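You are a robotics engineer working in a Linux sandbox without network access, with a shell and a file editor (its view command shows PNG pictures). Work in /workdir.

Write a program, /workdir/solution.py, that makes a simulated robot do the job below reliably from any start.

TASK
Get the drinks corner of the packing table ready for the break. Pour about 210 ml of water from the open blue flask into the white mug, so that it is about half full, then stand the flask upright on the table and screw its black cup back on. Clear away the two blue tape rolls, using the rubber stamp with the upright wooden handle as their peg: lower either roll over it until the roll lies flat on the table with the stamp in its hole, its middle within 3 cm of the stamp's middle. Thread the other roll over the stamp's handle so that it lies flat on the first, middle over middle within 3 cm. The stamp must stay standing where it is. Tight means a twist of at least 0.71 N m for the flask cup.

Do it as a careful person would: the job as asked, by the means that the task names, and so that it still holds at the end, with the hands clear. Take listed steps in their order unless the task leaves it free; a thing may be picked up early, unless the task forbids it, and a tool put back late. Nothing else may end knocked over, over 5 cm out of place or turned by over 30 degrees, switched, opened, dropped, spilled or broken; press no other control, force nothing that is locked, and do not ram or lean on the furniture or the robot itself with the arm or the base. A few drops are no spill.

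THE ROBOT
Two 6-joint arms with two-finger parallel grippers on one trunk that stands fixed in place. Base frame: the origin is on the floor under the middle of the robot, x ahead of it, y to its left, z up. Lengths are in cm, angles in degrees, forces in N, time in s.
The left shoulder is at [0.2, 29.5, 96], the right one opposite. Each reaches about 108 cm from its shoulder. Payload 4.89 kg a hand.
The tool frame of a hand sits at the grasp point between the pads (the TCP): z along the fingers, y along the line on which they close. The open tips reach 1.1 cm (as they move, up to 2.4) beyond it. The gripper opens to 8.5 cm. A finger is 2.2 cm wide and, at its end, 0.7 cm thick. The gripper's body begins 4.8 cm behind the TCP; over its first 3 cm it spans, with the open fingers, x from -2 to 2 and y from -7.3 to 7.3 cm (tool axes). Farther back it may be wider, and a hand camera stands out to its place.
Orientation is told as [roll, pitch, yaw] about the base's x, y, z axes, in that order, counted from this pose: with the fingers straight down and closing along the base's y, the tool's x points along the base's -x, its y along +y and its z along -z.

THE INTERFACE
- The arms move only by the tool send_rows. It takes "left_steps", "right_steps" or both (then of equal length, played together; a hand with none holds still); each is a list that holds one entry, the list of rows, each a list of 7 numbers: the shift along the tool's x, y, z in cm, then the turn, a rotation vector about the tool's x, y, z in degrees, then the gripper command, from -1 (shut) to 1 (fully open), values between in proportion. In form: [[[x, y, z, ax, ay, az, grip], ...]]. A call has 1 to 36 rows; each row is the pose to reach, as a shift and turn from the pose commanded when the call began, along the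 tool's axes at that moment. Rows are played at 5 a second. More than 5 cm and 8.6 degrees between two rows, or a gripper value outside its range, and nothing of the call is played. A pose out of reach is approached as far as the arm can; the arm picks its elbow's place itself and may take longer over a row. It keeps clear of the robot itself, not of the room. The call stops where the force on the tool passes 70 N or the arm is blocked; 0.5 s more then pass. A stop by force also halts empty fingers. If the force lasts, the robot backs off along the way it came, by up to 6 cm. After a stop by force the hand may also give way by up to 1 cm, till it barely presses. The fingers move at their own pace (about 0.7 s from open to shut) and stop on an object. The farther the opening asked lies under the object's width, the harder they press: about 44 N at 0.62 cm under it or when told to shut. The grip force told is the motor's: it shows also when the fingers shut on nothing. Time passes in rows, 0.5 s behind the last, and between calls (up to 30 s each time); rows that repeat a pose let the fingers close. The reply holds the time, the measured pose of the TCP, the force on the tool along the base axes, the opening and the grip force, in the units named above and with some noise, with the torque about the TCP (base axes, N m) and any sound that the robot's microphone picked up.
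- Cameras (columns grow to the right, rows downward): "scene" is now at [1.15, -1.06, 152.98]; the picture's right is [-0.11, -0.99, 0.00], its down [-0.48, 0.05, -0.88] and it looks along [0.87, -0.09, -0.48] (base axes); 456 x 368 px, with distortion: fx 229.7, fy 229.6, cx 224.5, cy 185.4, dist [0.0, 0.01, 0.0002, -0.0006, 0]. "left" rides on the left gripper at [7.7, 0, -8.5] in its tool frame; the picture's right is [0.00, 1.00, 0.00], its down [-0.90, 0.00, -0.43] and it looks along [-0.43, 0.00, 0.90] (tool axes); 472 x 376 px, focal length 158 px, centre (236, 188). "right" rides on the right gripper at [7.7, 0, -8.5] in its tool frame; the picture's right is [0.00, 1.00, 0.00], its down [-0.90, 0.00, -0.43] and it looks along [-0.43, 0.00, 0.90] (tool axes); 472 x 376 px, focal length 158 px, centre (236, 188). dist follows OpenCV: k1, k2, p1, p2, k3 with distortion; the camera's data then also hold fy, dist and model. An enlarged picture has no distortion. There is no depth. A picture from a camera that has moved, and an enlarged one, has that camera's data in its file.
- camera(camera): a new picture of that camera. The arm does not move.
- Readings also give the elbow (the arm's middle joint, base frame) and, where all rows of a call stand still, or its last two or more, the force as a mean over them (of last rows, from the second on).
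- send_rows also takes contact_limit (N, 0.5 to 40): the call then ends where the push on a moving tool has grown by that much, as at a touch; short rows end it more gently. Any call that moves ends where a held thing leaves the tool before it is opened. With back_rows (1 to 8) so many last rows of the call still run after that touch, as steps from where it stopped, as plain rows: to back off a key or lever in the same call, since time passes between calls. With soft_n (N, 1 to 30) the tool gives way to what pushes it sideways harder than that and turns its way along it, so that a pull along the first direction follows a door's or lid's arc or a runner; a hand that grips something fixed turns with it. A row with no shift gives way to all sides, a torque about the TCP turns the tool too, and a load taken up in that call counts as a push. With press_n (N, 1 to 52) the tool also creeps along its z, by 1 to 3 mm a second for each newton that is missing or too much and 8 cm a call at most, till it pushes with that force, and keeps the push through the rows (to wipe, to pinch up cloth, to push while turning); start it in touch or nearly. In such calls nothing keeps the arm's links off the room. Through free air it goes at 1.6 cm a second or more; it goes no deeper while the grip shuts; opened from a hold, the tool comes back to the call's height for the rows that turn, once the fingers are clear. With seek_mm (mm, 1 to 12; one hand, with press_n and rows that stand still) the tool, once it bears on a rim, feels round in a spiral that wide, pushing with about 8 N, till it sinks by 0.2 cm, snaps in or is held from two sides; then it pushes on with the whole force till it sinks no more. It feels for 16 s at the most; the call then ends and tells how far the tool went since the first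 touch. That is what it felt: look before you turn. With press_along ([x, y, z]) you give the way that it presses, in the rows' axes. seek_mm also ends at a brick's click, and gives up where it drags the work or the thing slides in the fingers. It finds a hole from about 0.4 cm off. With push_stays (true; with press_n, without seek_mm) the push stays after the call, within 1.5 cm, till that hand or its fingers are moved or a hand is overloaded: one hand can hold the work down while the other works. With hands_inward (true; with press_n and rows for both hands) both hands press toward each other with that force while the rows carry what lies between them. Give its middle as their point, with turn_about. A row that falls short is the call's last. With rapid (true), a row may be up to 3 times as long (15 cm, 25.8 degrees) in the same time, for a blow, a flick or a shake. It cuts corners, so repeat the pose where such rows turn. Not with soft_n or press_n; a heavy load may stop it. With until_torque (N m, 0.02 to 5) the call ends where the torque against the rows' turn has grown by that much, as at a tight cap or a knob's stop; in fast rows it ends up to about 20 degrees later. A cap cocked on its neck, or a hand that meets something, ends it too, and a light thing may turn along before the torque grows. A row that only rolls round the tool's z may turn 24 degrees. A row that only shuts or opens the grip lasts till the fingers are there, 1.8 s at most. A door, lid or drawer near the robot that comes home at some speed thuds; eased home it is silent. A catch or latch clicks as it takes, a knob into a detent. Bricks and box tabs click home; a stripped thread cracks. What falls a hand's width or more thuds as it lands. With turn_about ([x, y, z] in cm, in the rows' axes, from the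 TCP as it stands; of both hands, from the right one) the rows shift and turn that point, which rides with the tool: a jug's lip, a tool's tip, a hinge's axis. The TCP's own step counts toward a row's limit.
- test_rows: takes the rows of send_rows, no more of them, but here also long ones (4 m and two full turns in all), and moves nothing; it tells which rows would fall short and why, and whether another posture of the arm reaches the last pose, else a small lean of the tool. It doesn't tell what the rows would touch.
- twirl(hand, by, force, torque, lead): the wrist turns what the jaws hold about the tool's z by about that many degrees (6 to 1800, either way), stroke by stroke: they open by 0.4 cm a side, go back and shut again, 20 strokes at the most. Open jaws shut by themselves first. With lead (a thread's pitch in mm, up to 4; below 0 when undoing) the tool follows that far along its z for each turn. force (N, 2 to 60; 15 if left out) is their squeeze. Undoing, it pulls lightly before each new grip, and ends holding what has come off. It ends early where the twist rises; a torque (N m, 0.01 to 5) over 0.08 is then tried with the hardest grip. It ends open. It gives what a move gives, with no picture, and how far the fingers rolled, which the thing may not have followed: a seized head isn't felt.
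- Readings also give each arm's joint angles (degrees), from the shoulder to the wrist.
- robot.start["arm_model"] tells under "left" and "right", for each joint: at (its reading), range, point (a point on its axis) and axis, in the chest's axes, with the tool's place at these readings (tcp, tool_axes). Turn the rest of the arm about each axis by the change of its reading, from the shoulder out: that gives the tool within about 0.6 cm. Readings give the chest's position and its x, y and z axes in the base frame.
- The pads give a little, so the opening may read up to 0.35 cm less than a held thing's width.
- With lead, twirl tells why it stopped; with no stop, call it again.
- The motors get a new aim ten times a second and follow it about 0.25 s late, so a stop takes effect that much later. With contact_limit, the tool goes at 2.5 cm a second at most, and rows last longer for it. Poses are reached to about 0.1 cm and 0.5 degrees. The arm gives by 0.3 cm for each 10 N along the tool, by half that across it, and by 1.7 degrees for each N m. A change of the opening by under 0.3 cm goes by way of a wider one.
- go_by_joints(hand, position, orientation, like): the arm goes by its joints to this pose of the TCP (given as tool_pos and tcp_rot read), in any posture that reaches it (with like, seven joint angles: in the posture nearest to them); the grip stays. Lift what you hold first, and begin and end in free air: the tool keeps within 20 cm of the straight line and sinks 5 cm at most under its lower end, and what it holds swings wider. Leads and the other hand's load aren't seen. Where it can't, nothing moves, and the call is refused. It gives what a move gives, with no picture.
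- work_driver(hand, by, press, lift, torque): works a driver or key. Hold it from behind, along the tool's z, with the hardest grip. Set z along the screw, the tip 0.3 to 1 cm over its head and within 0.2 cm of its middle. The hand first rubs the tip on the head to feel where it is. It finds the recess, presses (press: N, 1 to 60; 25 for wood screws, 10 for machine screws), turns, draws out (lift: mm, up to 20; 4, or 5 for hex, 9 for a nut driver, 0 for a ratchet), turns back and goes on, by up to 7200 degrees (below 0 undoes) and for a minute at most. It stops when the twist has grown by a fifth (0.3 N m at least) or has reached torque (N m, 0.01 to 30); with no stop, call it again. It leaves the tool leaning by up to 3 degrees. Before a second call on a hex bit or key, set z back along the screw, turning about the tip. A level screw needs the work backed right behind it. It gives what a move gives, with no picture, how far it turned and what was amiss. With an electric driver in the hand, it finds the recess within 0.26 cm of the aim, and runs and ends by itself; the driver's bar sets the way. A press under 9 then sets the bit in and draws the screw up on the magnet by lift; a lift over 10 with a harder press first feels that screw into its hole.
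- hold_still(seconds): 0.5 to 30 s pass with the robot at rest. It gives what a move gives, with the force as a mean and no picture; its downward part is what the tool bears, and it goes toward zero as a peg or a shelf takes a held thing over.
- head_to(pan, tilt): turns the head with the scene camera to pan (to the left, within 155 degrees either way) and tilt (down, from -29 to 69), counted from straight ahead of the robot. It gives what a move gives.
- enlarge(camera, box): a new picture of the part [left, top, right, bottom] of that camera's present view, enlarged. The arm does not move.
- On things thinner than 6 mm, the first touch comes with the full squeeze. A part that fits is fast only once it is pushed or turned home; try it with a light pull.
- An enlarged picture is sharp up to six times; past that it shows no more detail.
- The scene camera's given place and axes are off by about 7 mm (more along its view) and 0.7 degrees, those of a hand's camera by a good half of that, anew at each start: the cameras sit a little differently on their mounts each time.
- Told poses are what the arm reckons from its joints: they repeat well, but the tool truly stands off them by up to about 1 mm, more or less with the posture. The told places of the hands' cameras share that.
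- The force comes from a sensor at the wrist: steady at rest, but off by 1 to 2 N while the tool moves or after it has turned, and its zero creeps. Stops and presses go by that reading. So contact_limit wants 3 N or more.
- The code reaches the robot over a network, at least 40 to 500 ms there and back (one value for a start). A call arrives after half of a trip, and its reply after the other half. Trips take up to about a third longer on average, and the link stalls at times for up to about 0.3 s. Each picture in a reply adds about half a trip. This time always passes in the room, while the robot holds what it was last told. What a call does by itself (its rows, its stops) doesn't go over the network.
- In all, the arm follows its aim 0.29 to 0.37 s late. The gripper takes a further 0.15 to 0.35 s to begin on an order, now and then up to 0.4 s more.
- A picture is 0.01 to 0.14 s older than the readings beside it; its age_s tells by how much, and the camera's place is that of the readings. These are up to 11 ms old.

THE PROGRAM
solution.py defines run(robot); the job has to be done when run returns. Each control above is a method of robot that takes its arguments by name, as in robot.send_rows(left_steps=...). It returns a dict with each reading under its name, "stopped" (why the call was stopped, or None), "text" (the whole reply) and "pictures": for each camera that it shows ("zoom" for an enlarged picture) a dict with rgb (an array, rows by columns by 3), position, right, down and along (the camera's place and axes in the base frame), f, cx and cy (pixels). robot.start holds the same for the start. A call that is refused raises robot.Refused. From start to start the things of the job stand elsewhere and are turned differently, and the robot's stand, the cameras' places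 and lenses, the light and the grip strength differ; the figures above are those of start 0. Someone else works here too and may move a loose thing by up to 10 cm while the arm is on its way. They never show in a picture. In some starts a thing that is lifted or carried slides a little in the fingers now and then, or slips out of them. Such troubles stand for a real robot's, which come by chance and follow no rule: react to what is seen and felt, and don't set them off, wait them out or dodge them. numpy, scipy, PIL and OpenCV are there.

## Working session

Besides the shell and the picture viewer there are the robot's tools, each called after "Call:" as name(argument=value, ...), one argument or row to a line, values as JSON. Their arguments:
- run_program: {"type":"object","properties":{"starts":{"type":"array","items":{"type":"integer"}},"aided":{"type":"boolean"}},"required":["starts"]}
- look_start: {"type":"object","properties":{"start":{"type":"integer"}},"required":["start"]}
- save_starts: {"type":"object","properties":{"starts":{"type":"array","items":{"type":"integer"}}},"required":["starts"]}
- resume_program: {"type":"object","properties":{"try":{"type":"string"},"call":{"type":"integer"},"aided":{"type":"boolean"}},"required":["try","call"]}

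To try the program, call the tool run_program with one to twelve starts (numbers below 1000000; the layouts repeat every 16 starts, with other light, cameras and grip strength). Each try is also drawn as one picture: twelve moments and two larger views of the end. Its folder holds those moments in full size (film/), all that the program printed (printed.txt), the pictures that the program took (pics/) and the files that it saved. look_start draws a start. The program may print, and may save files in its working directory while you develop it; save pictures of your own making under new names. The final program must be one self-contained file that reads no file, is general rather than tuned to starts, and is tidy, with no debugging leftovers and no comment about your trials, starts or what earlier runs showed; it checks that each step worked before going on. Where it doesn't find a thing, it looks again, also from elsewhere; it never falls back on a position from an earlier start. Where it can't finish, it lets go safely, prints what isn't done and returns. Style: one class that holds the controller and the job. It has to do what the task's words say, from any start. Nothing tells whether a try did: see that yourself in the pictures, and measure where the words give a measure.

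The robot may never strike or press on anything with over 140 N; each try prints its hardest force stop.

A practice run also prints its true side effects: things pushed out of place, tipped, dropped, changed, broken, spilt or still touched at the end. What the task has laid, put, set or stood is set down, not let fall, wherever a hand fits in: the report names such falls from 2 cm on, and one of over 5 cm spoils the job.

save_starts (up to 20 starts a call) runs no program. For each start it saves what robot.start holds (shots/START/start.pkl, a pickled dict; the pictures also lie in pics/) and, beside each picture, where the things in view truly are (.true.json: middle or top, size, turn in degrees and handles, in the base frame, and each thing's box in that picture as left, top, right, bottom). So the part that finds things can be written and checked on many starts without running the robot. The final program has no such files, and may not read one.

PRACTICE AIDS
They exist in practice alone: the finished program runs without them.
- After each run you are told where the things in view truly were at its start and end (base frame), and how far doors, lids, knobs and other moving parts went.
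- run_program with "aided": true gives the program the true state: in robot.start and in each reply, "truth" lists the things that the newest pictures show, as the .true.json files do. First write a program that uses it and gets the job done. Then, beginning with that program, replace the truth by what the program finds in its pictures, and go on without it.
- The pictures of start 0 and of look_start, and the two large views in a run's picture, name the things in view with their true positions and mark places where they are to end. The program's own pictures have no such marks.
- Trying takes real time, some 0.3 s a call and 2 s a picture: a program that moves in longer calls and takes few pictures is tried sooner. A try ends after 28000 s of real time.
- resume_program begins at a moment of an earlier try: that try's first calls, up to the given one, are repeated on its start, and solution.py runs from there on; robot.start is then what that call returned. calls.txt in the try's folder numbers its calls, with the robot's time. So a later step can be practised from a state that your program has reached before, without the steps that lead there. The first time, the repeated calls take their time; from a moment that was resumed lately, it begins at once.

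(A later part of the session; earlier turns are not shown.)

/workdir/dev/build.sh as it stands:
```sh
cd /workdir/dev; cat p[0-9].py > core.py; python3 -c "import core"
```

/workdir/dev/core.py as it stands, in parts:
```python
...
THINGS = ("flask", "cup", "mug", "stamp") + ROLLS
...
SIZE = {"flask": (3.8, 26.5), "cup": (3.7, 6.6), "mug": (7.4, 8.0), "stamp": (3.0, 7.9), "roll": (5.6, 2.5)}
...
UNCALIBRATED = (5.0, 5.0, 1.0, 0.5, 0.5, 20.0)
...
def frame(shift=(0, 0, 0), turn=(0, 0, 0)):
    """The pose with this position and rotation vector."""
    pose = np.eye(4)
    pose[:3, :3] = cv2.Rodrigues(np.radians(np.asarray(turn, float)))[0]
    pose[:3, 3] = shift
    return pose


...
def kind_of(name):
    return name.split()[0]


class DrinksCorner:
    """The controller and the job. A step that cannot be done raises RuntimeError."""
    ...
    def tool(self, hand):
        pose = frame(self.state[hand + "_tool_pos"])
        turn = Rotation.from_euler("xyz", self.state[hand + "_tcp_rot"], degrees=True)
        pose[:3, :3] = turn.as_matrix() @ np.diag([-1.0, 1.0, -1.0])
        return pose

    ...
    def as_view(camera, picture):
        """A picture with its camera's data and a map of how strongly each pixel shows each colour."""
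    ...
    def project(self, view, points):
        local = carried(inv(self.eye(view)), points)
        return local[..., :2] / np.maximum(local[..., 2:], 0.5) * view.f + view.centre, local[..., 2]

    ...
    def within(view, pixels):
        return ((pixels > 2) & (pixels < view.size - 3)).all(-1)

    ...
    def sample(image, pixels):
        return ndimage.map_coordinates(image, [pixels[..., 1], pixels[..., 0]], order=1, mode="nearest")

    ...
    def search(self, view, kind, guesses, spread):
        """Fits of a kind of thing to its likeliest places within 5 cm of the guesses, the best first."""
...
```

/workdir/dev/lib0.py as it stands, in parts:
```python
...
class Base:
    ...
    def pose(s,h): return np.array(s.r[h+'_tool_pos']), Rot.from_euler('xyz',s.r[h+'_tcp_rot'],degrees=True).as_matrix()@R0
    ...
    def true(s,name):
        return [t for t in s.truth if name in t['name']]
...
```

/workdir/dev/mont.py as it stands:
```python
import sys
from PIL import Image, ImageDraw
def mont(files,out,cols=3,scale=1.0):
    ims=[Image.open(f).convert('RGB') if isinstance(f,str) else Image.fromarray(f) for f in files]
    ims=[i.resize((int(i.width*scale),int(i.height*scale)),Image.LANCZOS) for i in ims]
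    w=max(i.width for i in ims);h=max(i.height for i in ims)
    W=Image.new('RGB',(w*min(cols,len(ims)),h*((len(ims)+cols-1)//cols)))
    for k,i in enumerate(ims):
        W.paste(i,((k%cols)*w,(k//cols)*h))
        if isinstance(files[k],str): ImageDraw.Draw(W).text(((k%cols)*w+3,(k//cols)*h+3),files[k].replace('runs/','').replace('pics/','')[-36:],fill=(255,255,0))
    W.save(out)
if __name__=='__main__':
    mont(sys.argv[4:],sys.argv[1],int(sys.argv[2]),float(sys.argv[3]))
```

Call:
run_program(
  starts=[20,21,22,23,24,25,26,27,28,29,30,31],
  aided=true,
)

```text
start 20: the program ran to its end; ended at 11 s after 10 calls; force stops 0; side effects: none; picture: runs/010_start20/film.png
truly, at the start (base frame, cm): vacuum flask middle [68.5, -10.0, 102.6], turned -116.0 degrees; enamel mug middle [65.3, -25.4, 94.0], turned -105.0 degrees; packing table top top [92.8, 43.0, 90.0], turned -90.0 degrees; masking tape middle [87.9, 12.2, 91.2], turned 120.0 degrees; masking tape middle [93.2, -5.5, 91.2], turned 169.0 degrees
truly, at the end (base frame, cm): vacuum flask middle [68.5, -10.0, 102.6], turned -116.0 degrees; enamel mug middle [65.3, -25.4, 94.0], turned -105.0 degrees; packing table top top [92.8, 43.0, 90.0], turned -90.0 degrees; masking tape middle [87.9, 12.2, 91.2], turned 120.0 degrees; masking tape middle [93.2, -5.5, 91.2], turned 169.0 degrees; flask cup middle [68.0, 10.0, 93.3], turned -180.0 degrees; rubber stamp middle [75.3, 19.3, 93.9], turned -180.0 degrees; sandal strap middle [76.0, 45.9, 96.0], turned to -0.0 degrees (shut 0.0, open 125.0)
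truly, parts that move: sandal strap turns from 0 (shut) to 125 (open) degrees: -0 at the start, -0 to -0 on the way, -0 at the end

start 21: the program ran to its end; ended at 10 s after 10 calls; force stops 0; side effects: none; picture: runs/010_start21/film.png
truly, at the start (base frame, cm): vacuum flask middle [67.9, 0.3, 102.6], turned -177.0 degrees; enamel mug middle [59.7, -27.2, 94.0], turned 102.0 degrees; packing table top top [87.8, 48.0, 90.0], turned -90.0 degrees; masking tape middle [84.5, 15.7, 91.2], turned 14.0 degrees; masking tape middle [83.5, -0.3, 91.2], turned 176.0 degrees; flask cup middle [63.0, 15.0, 93.3], turned 180.0 degrees; rubber stamp middle [60.8, 36.1, 93.9], turned 180.0 degrees
truly, at the end (base frame, cm): vacuum flask middle [67.9, 0.3, 102.6], turned -177.0 degrees; enamel mug middle [59.7, -27.2, 94.0], turned 102.0 degrees; packing table top top [87.8, 48.0, 90.0], turned -90.0 degrees; masking tape middle [84.5, 15.7, 91.2], turned 14.0 degrees; masking tape middle [83.5, -0.3, 91.2], turned 176.0 degrees; flask cup middle [63.0, 15.0, 93.3], turned 180.0 degrees; rubber stamp middle [60.8, 36.1, 93.9], turned 180.0 degrees

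start 22: the program ran to its end; ended at 11 s after 10 calls; force stops 0; side effects: none; picture: runs/010_start22/film.png
truly, at the start (base frame, cm): vacuum flask middle [75.2, 23.6, 102.6], turned -4.0 degrees; enamel mug middle [82.3, -42.1, 94.0], turned 144.0 degrees; packing table top top [87.8, 43.0, 90.0], turned -90.0 degrees; masking tape middle [77.2, 7.6, 91.2], turned -93.0 degrees; masking tape middle [84.1, -10.4, 91.2], turned 72.0 degrees; flask cup middle [63.0, 10.0, 93.3], turned 180.0 degrees
truly, at the end (base frame, cm): vacuum flask middle [75.2, 23.6, 102.6], turned -4.0 degrees; enamel mug middle [82.3, -42.1, 94.0], turned 144.0 degrees; packing table top top [87.8, 43.0, 90.0], turned -90.0 degrees; masking tape middle [77.2, 7.6, 91.2], turned -93.0 degrees; masking tape middle [84.1, -10.4, 91.2], turned 72.0 degrees; flask cup middle [63.0, 10.0, 93.3], turned 180.0 degrees; rubber stamp middle [86.4, 18.1, 93.9], turned 180.0 degrees; sandal strap middle [71.0, 45.8, 96.0], turned to -0.0 degrees (shut 0.0, open 125.0)
truly, parts that move: sandal strap turns from 0 (shut) to 125 (open) degrees: -0 at the start, -0 to -0 on the way, -0 at the end

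start 23: the program ran to its end; ended at 13 s after 10 calls; force stops 0; side effects: none; picture: runs/010_start23/film.png
truly, at the start (base frame, cm): vacuum flask middle [62.3, -10.4, 102.6], turned 156.0 degrees; enamel mug middle [69.9, -36.5, 94.0], turned 172.0 degrees; packing table top top [87.8, 38.0, 90.0], turned -90.0 degrees; masking tape middle [83.0, 8.7, 91.2], turned -170.0 degrees; masking tape middle [77.8, -14.8, 91.2], turned 70.0 degrees; flask cup middle [63.0, 5.0, 93.3], turned 180.0 degrees
truly, at the end (base frame, cm): vacuum flask middle [62.3, -10.4, 102.6], turned 156.0 degrees; enamel mug middle [69.9, -36.5, 94.0], turned 172.0 degrees; packing table top top [87.8, 38.0, 90.0], turned -90.0 degrees; masking tape middle [83.0, 8.7, 91.2], turned -170.0 degrees; masking tape middle [77.8, -14.8, 91.2], turned 70.0 degrees; flask cup middle [63.0, 5.0, 93.3], turned 180.0 degrees; sandal strap middle [71.0, 40.8, 96.0], turned to -0.0 degrees (shut 0.0, open 125.0); rubber stamp middle [88.6, 19.1, 93.9], turned 180.0 degrees; sandal middle [69.1, 41.1, 93.8], turned -92.0 degrees
truly, parts that move: sandal strap turns from 0 (shut) to 125 (open) degrees: -0 at the start, -0 to -0 on the way, -0 at the end

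start 24: the program ran to its end; ended at 14 s after 10 calls; force stops 0; side effects: none; picture: runs/010_start24/film.png
truly, at the start (base frame, cm): vacuum flask middle [74.2, -14.5, 102.6], turned -66.0 degrees; enamel mug middle [69.1, -40.2, 94.0], turned 136.0 degrees; packing table top top [92.8, 38.0, 90.0], turned -90.0 degrees; masking tape middle [91.0, 18.8, 91.2], turned -176.0 degrees; masking tape middle [89.1, -14.8, 91.2], turned -66.0 degrees
truly, at the end (base frame, cm): vacuum flask middle [74.2, -14.5, 102.6], turned -66.0 degrees; enamel mug middle [69.1, -40.2, 94.0], turned 136.0 degrees; packing table top top [92.8, 38.0, 90.0], turned -90.0 degrees; masking tape middle [91.0, 18.8, 91.2], turned -176.0 degrees; masking tape middle [89.1, -14.8, 91.2], turned -66.0 degrees; flask cup middle [68.0, 5.0, 93.3], turned -180.0 degrees; sandal strap middle [76.0, 40.9, 96.0], turned to -0.0 degrees (shut 0.0, open 125.0); rubber stamp middle [88.7, 0.4, 93.9], turned -180.0 degrees; sandal middle [74.0, 41.2, 93.8], turned -92.0 degrees
truly, parts that move: sandal strap turns from 0 (shut) to 125 (open) degrees: -0 at the start, -0 to -0 on the way, -0 at the end

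start 25: the program ran to its end; ended at 15 s after 10 calls; force stops 0; side effects: none; picture: runs/010_start25/film.png
truly, at the start (base frame, cm): vacuum flask middle [78.9, 7.3, 102.6], turned 82.0 degrees; enamel mug middle [58.1, -37.6, 94.0], turned 77.0 degrees; packing table top top [87.8, 43.0, 90.0], turned -90.0 degrees; masking tape middle [85.2, 28.4, 91.2], turned 144.0 degrees; masking tape middle [90.1, -7.0, 91.2], turned 78.0 degrees; flask cup middle [63.0, 10.0, 93.3], turned 180.0 degrees
truly, at the end (base frame, cm): vacuum flask middle [78.9, 7.3, 102.6], turned 82.0 degrees; enamel mug middle [58.1, -37.6, 94.0], turned 77.0 degrees; packing table top top [87.8, 43.0, 90.0], turned -90.0 degrees; masking tape middle [85.2, 28.4, 91.2], turned 144.0 degrees; masking tape middle [90.1, -7.0, 91.2], turned 78.0 degrees; flask cup middle [63.0, 10.0, 93.3], turned 180.0 degrees; rubber stamp middle [76.6, 16.2, 93.9], turned 180.0 degrees; sandal strap middle [71.0, 45.8, 96.0], turned to -0.0 degrees (shut 0.0, open 125.0)
truly, parts that move: sandal strap turns from 0 (shut) to 125 (open) degrees: -0 at the start, -0 to -0 on the way, -0 at the end

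start 26: the program ran to its end; ended at 14 s after 10 calls; force stops 0; side effects: none; picture: runs/010_start26/film.png
truly, at the start (base frame, cm): vacuum flask middle [73.3, -6.3, 102.6], turned -37.0 degrees; enamel mug middle [72.6, -22.1, 94.0], turned -9.0 degrees; packing table top top [87.8, 38.0, 90.0], turned -90.0 degrees; masking tape middle [93.1, 0.3, 91.2], turned 156.0 degrees; masking tape middle [94.5, -15.7, 91.2], turned 111.0 degrees; flask cup middle [63.0, 5.0, 93.3], turned 180.0 degrees
truly, at the end (base frame, cm): vacuum flask middle [73.3, -6.3, 102.6], turned -37.0 degrees; enamel mug middle [72.6, -22.1, 94.0], turned -9.0 degrees; packing table top top [87.8, 38.0, 90.0], turned -90.0 degrees; masking tape middle [93.1, 0.3, 91.2], turned 156.0 degrees; masking tape middle [94.5, -15.7, 91.2], turned 111.0 degrees; flask cup middle [63.0, 5.0, 93.3], turned 180.0 degrees; rubber stamp middle [76.9, 17.2, 93.9], turned 180.0 degrees; sandal strap middle [71.0, 40.8, 96.0], turned to -0.0 degrees (shut 0.0, open 125.0); sandal middle [69.1, 41.1, 93.8], turned -92.0 degrees
truly, parts that move: sandal strap turns from 0 (shut) to 125 (open) degrees: -0 at the start, -0 to -0 on the way, -0 at the end

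start 27: the program ran to its end; ended at 11 s after 10 calls; force stops 0; side effects: none; picture: runs/010_start27/film.png
truly, at the start (base frame, cm): vacuum flask middle [75.9, -5.2, 102.6], turned -52.0 degrees; enamel mug middle [70.2, -21.0, 94.0], turned -177.0 degrees; packing table top top [87.8, 38.0, 90.0], turned -90.0 degrees; masking tape middle [85.1, 13.5, 91.2], turned -180.0 degrees; masking tape middle [84.2, -29.0, 91.2], turned 96.0 degrees; flask cup middle [63.0, 5.0, 93.3], turned 180.0 degrees
truly, at the end (base frame, cm): vacuum flask middle [75.9, -5.2, 102.6], turned -52.0 degrees; enamel mug middle [70.2, -21.0, 94.0], turned -177.0 degrees; packing table top top [87.8, 38.0, 90.0], turned -90.0 degrees; masking tape middle [85.1, 13.5, 91.2], turned -180.0 degrees; masking tape middle [84.2, -29.0, 91.2], turned 96.0 degrees; flask cup middle [63.0, 5.0, 93.3], turned 180.0 degrees; rubber stamp middle [70.7, 26.8, 93.9], turned 180.0 degrees; sandal strap middle [71.0, 40.8, 96.0], turned to -0.0 degrees (shut 0.0, open 125.0); sandal middle [69.1, 41.1, 93.8], turned -92.0 degrees
truly, parts that move: sandal strap turns from 0 (shut) to 125 (open) degrees: -0 at the start, -0 to -0 on the way, -0 at the end

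start 28: the program ran to its end; ended at 14 s after 10 calls; force stops 0; side effects: none; picture: runs/010_start28/film.png
truly, at the start (base frame, cm): vacuum flask middle [65.0, -6.3, 102.6], turned -131.0 degrees; enamel mug middle [79.0, -32.4, 94.0], turned -109.0 degrees; packing table top top [87.8, 43.0, 90.0], turned -90.0 degrees; masking tape middle [89.3, 27.5, 91.2], turned 177.0 degrees; masking tape middle [96.7, -11.1, 91.2], turned -12.0 degrees; flask cup middle [63.0, 10.0, 93.3], turned 180.0 degrees
truly, at the end (base frame, cm): vacuum flask middle [65.0, -6.3, 102.6], turned -131.0 degrees; enamel mug middle [79.0, -32.4, 94.0], turned -109.0 degrees; packing table top top [87.8, 43.0, 90.0], turned -90.0 degrees; masking tape middle [89.3, 27.5, 91.2], turned 177.0 degrees; masking tape middle [96.7, -11.1, 91.2], turned -12.0 degrees; flask cup middle [63.0, 10.0, 93.3], turned 180.0 degrees; rubber stamp middle [78.9, 31.4, 93.9], turned 180.0 degrees; sandal strap middle [71.0, 45.8, 96.0], turned to -0.0 degrees (shut 0.0, open 125.0)
truly, parts that move: sandal strap turns from 0 (shut) to 125 (open) degrees: -0 at the start, -0 to -0 on the way, -0 at the end

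start 29: the program ran to its end; ended at 14 s after 10 calls; force stops 0; side effects: none; picture: runs/010_start29/film.png
truly, at the start (base frame, cm): vacuum flask middle [58.5, 21.1, 102.6], turned -58.0 degrees; enamel mug middle [66.2, -26.0, 94.0], turned 173.0 degrees; packing table top top [87.8, 43.0, 90.0], turned -90.0 degrees; masking tape middle [82.1, 11.0, 91.2], turned 53.0 degrees; masking tape middle [90.1, -10.8, 91.2], turned 21.0 degrees
truly, at the end (base frame, cm): vacuum flask middle [58.5, 21.1, 102.6], turned -58.0 degrees; enamel mug middle [66.2, -26.0, 94.0], turned 173.0 degrees; packing table top top [87.8, 43.0, 90.0], turned -90.0 degrees; masking tape middle [82.1, 11.0, 91.2], turned 53.0 degrees; masking tape middle [90.1, -10.8, 91.2], turned 21.0 degrees; flask cup middle [63.0, 10.0, 93.3], turned 180.0 degrees; rubber stamp middle [87.7, 22.5, 93.9], turned 180.0 degrees; sandal strap middle [71.0, 45.8, 96.0], turned to -0.0 degrees (shut 0.0, open 125.0)
truly, parts that move: sandal strap turns from 0 (shut) to 125 (open) degrees: -0 at the start, -0 to -0 on the way, -0 at the end

start 30: the program ran to its end; ended at 13 s after 10 calls; force stops 0; side effects: none; picture: runs/010_start30/film.png
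truly, at the start (base frame, cm): vacuum flask middle [67.7, -2.4, 102.6], turned 28.0 degrees; enamel mug middle [63.4, -29.8, 94.0], turned 4.0 degrees; packing table top top [87.8, 43.0, 90.0], turned -90.0 degrees; masking tape middle [84.5, 11.4, 91.2], turned -8.0 degrees; masking tape middle [82.6, -7.2, 91.2], turned -28.0 degrees
truly, at the end (base frame, cm): vacuum flask middle [67.7, -2.4, 102.6], turned 28.0 degrees; enamel mug middle [63.4, -29.8, 94.0], turned 4.0 degrees; packing table top top [87.8, 43.0, 90.0], turned -90.0 degrees; masking tape middle [84.5, 11.4, 91.2], turned -8.0 degrees; masking tape middle [82.6, -7.2, 91.2], turned -28.0 degrees; flask cup middle [63.0, 10.0, 93.3], turned 180.0 degrees; rubber stamp middle [81.7, 33.1, 93.9], turned 180.0 degrees; sandal strap middle [71.0, 45.8, 96.0], turned to -0.0 degrees (shut 0.0, open 125.0)
truly, parts that move: sandal strap turns from 0 (shut) to 125 (open) degrees: -0 at the start, -0 to -0 on the way, -0 at the end

start 31: the program ran to its end; ended at 12 s after 10 calls; force stops 0; side effects: none; picture: runs/010_start31/film.png
truly, at the start (base frame, cm): vacuum flask middle [67.3, -7.9, 102.6], turned -61.0 degrees; enamel mug middle [84.0, -25.1, 94.0], turned 173.0 degrees; packing table top top [87.8, 43.0, 90.0], turned -90.0 degrees; masking tape middle [86.2, 27.0, 91.2], turned 82.0 degrees; masking tape middle [87.0, -6.5, 91.2], turned 173.0 degrees; flask cup middle [63.0, 10.0, 93.3], turned 180.0 degrees
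truly, at the end (base frame, cm): vacuum flask middle [67.3, -7.9, 102.6], turned -61.0 degrees; enamel mug middle [84.0, -25.1, 94.0], turned 173.0 degrees; packing table top top [87.8, 43.0, 90.0], turned -90.0 degrees; masking tape middle [86.2, 27.0, 91.2], turned 82.0 degrees; masking tape middle [87.0, -6.5, 91.2], turned 173.0 degrees; flask cup middle [63.0, 10.0, 93.3], turned 180.0 degrees; rubber stamp middle [64.8, 25.7, 93.9], turned 180.0 degrees; sandal strap middle [71.0, 45.8, 96.0], turned to -0.0 degrees (shut 0.0, open 125.0)
truly, parts that move: sandal strap turns from 0 (shut) to 125 (open) degrees: -0 at the start, -0 to -0 on the way, -0 at the end
```

```bash
cd /workdir; cat > dev/mktruth.py <<'E'
import pickle,glob,json,numpy as np
T={}
for s in range(16):
    L=pickle.load(open(glob.glob(f'runs/*_start{s+16}/log.pkl')[0],'rb'))
    th=[t for p in L for t in p['truth']]
    for c in ['scene','left','right']: th+=json.load(open(f'shots/{s}/pics/000_{c}.true.json'))['things']
    d={}; rolls=[]
    for t in th:
        n=t['name']
        if n=='masking tape':
            if t['centre'][:2] not in rolls: rolls.append(t['centre'][:2])
        elif n=='enamel mug': a=np.radians(t['yaw']); d['mug']=[round(t['centre'][0]-1.6*np.cos(a),2),round(t['centre'][1]-1.6*np.sin(a),2)]
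        elif n=='packing table top': d['table']=t['top'][:2]
        elif n in('vacuum flask','flask cup','rubber stamp'): d[n.split()[1]]=t['centre'][:2]
    d['roll 1'],d['roll 2']=sorted(rolls,key=lambda r:-r[1])
    T[s]=d; print(s,{k:[float(x) for x in d[k]] for k in sorted(d)})
json.dump(T,open('dev/truth.json','w'))
E
python3 dev/mktruth.py | tr -d "'"
```

```text
0 {cup: [63.0, 15.0], flask: [65.2, 5.0], mug: [82.11, -27.34], roll 1: [77.8, 31.8], roll 2: [91.2, -5.9], stamp: [66.2, 29.3], table: [87.8, 48.0]}
1 {cup: [63.0, 10.0], flask: [61.0, -14.9], mug: [78.86, -31.84], roll 1: [87.8, 16.3], roll 2: [89.3, -7.4], stamp: [71.0, 8.4], table: [87.8, 43.0]}
2 {cup: [68.0, 5.0], flask: [79.2, -18.8], mug: [83.82, -35.26], roll 1: [89.3, 6.3], roll 2: [95.5, -13.2], stamp: [67.9, 24.3], table: [92.8, 38.0]}
3 {cup: [63.0, 5.0], flask: [57.8, -9.0], mug: [64.08, -41.02], roll 1: [89.1, 24.3], roll 2: [85.9, -15.6], stamp: [76.6, 17.2], table: [87.8, 38.0]}
4 {cup: [68.0, 10.0], flask: [68.5, -10.0], mug: [65.71, -23.95], roll 1: [87.9, 12.2], roll 2: [93.2, -5.5], stamp: [75.3, 19.3], table: [92.8, 43.0]}
5 {cup: [63.0, 15.0], flask: [67.9, 0.3], mug: [60.03, -28.67], roll 1: [84.5, 15.7], roll 2: [83.5, -0.3], stamp: [60.8, 36.1], table: [87.8, 48.0]}
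6 {cup: [63.0, 10.0], flask: [75.2, 23.6], mug: [83.59, -43.04], roll 1: [77.2, 7.6], roll 2: [84.1, -10.4], stamp: [86.4, 18.1], table: [87.8, 43.0]}
7 {cup: [63.0, 5.0], flask: [62.3, -10.4], mug: [71.48, -36.72], roll 1: [83.0, 8.7], roll 2: [77.8, -14.8], stamp: [88.6, 19.1], table: [87.8, 38.0]}
8 {cup: [68.0, 5.0], flask: [74.2, -14.5], mug: [70.25, -41.31], roll 1: [91.0, 18.8], roll 2: [89.1, -14.8], stamp: [88.7, 0.4], table: [92.8, 38.0]}
9 {cup: [63.0, 10.0], flask: [78.9, 7.3], mug: [57.74, -39.16], roll 1: [85.2, 28.4], roll 2: [90.1, -7.0], stamp: [76.6, 16.2], table: [87.8, 43.0]}
10 {cup: [63.0, 5.0], flask: [73.3, -6.3], mug: [71.02, -21.85], roll 1: [93.1, 0.3], roll 2: [94.5, -15.7], stamp: [76.9, 17.2], table: [87.8, 38.0]}
11 {cup: [63.0, 5.0], flask: [75.9, -5.2], mug: [71.8, -20.92], roll 1: [85.1, 13.5], roll 2: [84.2, -29.0], stamp: [70.7, 26.8], table: [87.8, 38.0]}
12 {cup: [63.0, 10.0], flask: [65.0, -6.3], mug: [79.52, -30.89], roll 1: [89.3, 27.5], roll 2: [96.7, -11.1], stamp: [78.9, 31.4], table: [87.8, 43.0]}
13 {cup: [63.0, 10.0], flask: [58.5, 21.1], mug: [67.79, -26.19], roll 1: [82.1, 11.0], roll 2: [90.1, -10.8], stamp: [87.7, 22.5], table: [87.8, 43.0]}
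14 {cup: [63.0, 10.0], flask: [67.7, -2.4], mug: [61.8, -29.91], roll 1: [84.5, 11.4], roll 2: [82.6, -7.2], stamp: [81.7, 33.1], table: [87.8, 43.0]}
15 {cup: [63.0, 10.0], flask: [67.3, -7.9], mug: [85.59, -25.29], roll 1: [86.2, 27.0], roll 2: [87.0, -6.5], stamp: [64.8, 25.7], table: [87.8, 43.0]}
```

```bash
cd /workdir; cat > dev/off.py <<'E'
import sys,pickle,glob,json,time; sys.path.insert(0,'/workdir/dev')
from core import *
from mont import mont
TRUTH={int(k):v for k,v in json.load(open('/workdir/dev/truth.json')).items()}
def blank(s=0,things=False):
    c=DrinksCorner(SimpleNamespace(start=pickle.load(open(f'/workdir/shots/{s%16}/start.pkl','rb'))))
    if things:
        c.things={n:frame((*TRUTH[s%16][n],90)) for n in THINGS}; c.front=TRUTH[s%16]['table'][0]-33.8
    return c
def put(c,h,pose):
    c.state[h+'_tool_pos']=pose[:3,3]; c.state[h+'_tcp_rot']=Rotation.from_matrix(pose[:3,:3]@np.diag([-1.,1,-1])).as_euler('xyz',degrees=True)
np.set_printoptions(precision=2,suppress=True,linewidth=200)
E
cat > dev/t1.py <<'E'
from off import *
ims=[]
for s in range(16):
    c=blank(s); L=pickle.load(open(glob.glob(f'/workdir/runs/*_start{s+16}/log.pkl')[0],'rb'))
    V=[c.as_view('scene',p) for p in L if p['tag'].startswith('tile')]
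    G=[frame((x,y,90)) for x in np.arange(53,108,9) for y in np.arange(-55,60,9)]
    t=time.time(); out=[]
    for kind in SIZE:
        F=[f for v in V for f in c.search(v,kind,G,UNCALIBRATED)]
        names=[n for n in THINGS if kind_of(n)==kind]
        d=lambda f,n: norm(f.pose[:2,3]-TRUTH[s][n])
        out.append(f"{kind} {[round(float(max([f.support for f in F if d(f,n)<4.5]+[0])),2) for n in names]} x{max([f.support for f in F if all(d(f,n)>4.5 for n in names)]+[0]):.2f}")
    print(s,' '.join(out),round(time.time()-t,1))
    X,Y=np.meshgrid(np.arange(108,44,-.25),np.arange(60,-60,-.25),indexing='ij'); P=np.stack([X,Y,X*0+90],-1); o=np.zeros(X.shape+(3,))
    for v in V:
        px,_=c.project(v,P); m=c.within(v,px)
        o[m]=np.stack([c.sample(v.rgb[...,k],px) for k in range(3)],-1)[m]
    sat=(o.max(2)-o.min(2))/(o.max(2)+15); o[(sat>.5)&~ndimage.binary_erosion(sat>.5)]=(255,0,0); ims.append(o.astype(np.uint8))
mont(ims,'/tmp/m.png',4)
E
cd dev; python3 t1.py
```

```text
0 flask [0.84] x0.46 cup [1.0] x0.56 mug [0.57] x0.38 stamp [0.85] x0.39 roll [0.95, 1.0] x0.32 4.5
1 flask [0.85] x0.33 cup [0.94] x0.59 mug [0.67] x0.13 stamp [0.69] x0.36 roll [0.96, 1.0] x0.30 4.4
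2 flask [0.79] x0.31 cup [1.0] x0.64 mug [0.56] x0.00 stamp [0.81] x0.39 roll [1.0, 0.89] x0.31 5.0
3 flask [0.81] x0.24 cup [1.0] x0.56 mug [0.95] x0.36 stamp [0.86] x0.40 roll [0.9, 0.0] x0.36 5.1
4 flask [0.77] x0.40 cup [1.0] x0.59 mug [0.59] x0.39 stamp [0.91] x0.50 roll [1.0, 0.74] x0.33 5.4
5 flask [0.77] x0.56 cup [1.0] x0.60 mug [0.98] x0.17 stamp [0.98] x0.34 roll [0.97, 0.32] x0.39 5.2
6 flask [0.84] x0.10 cup [0.99] x0.61 mug [0.93] x0.00 stamp [0.85] x0.35 roll [0.92, 1.0] x0.38 5.6
7 flask [0.76] x0.32 cup [1.0] x0.57 mug [0.91] x0.38 stamp [0.95] x0.32 roll [0.98, 0.29] x0.36 6.1
8 flask [0.79] x0.30 cup [1.0] x0.63 mug [0.92] x0.20 stamp [1.0] x0.39 roll [0.97, 0.37] x0.30 6.0
9 flask [0.85] x0.47 cup [0.98] x0.59 mug [0.97] x0.00 stamp [0.95] x0.39 roll [1.0, 1.0] x0.38 6.8
10 flask [0.75] x0.39 cup [1.0] x0.57 mug [0.74] x0.23 stamp [0.97] x0.37 roll [0.78, 0.74] x0.29 5.0
11 flask [0.85] x0.56 cup [1.0] x0.58 mug [0.0] x0.20 stamp [0.94] x0.52 roll [0.97, 0.77] x0.23 5.9
12 flask [0.77] x0.45 cup [1.0] x0.54 mug [0.63] x0.32 stamp [0.77] x0.54 roll [0.91, 0.46] x0.35 5.5
13 flask [0.86] x0.46 cup [1.0] x0.56 mug [0.74] x0.50 stamp [0.96] x0.36 roll [1.0, 1.0] x0.35 6.0
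14 flask [0.71] x0.30 cup [1.0] x0.62 mug [0.69] x0.35 stamp [0.83] x0.40 roll [0.93, 0.7] x0.35 5.1
15 flask [0.72] x0.32 cup [1.0] x0.59 mug [0.65] x0.00 stamp [0.93] x0.64 roll [1.0, 0.4] x0.38 6.7
```

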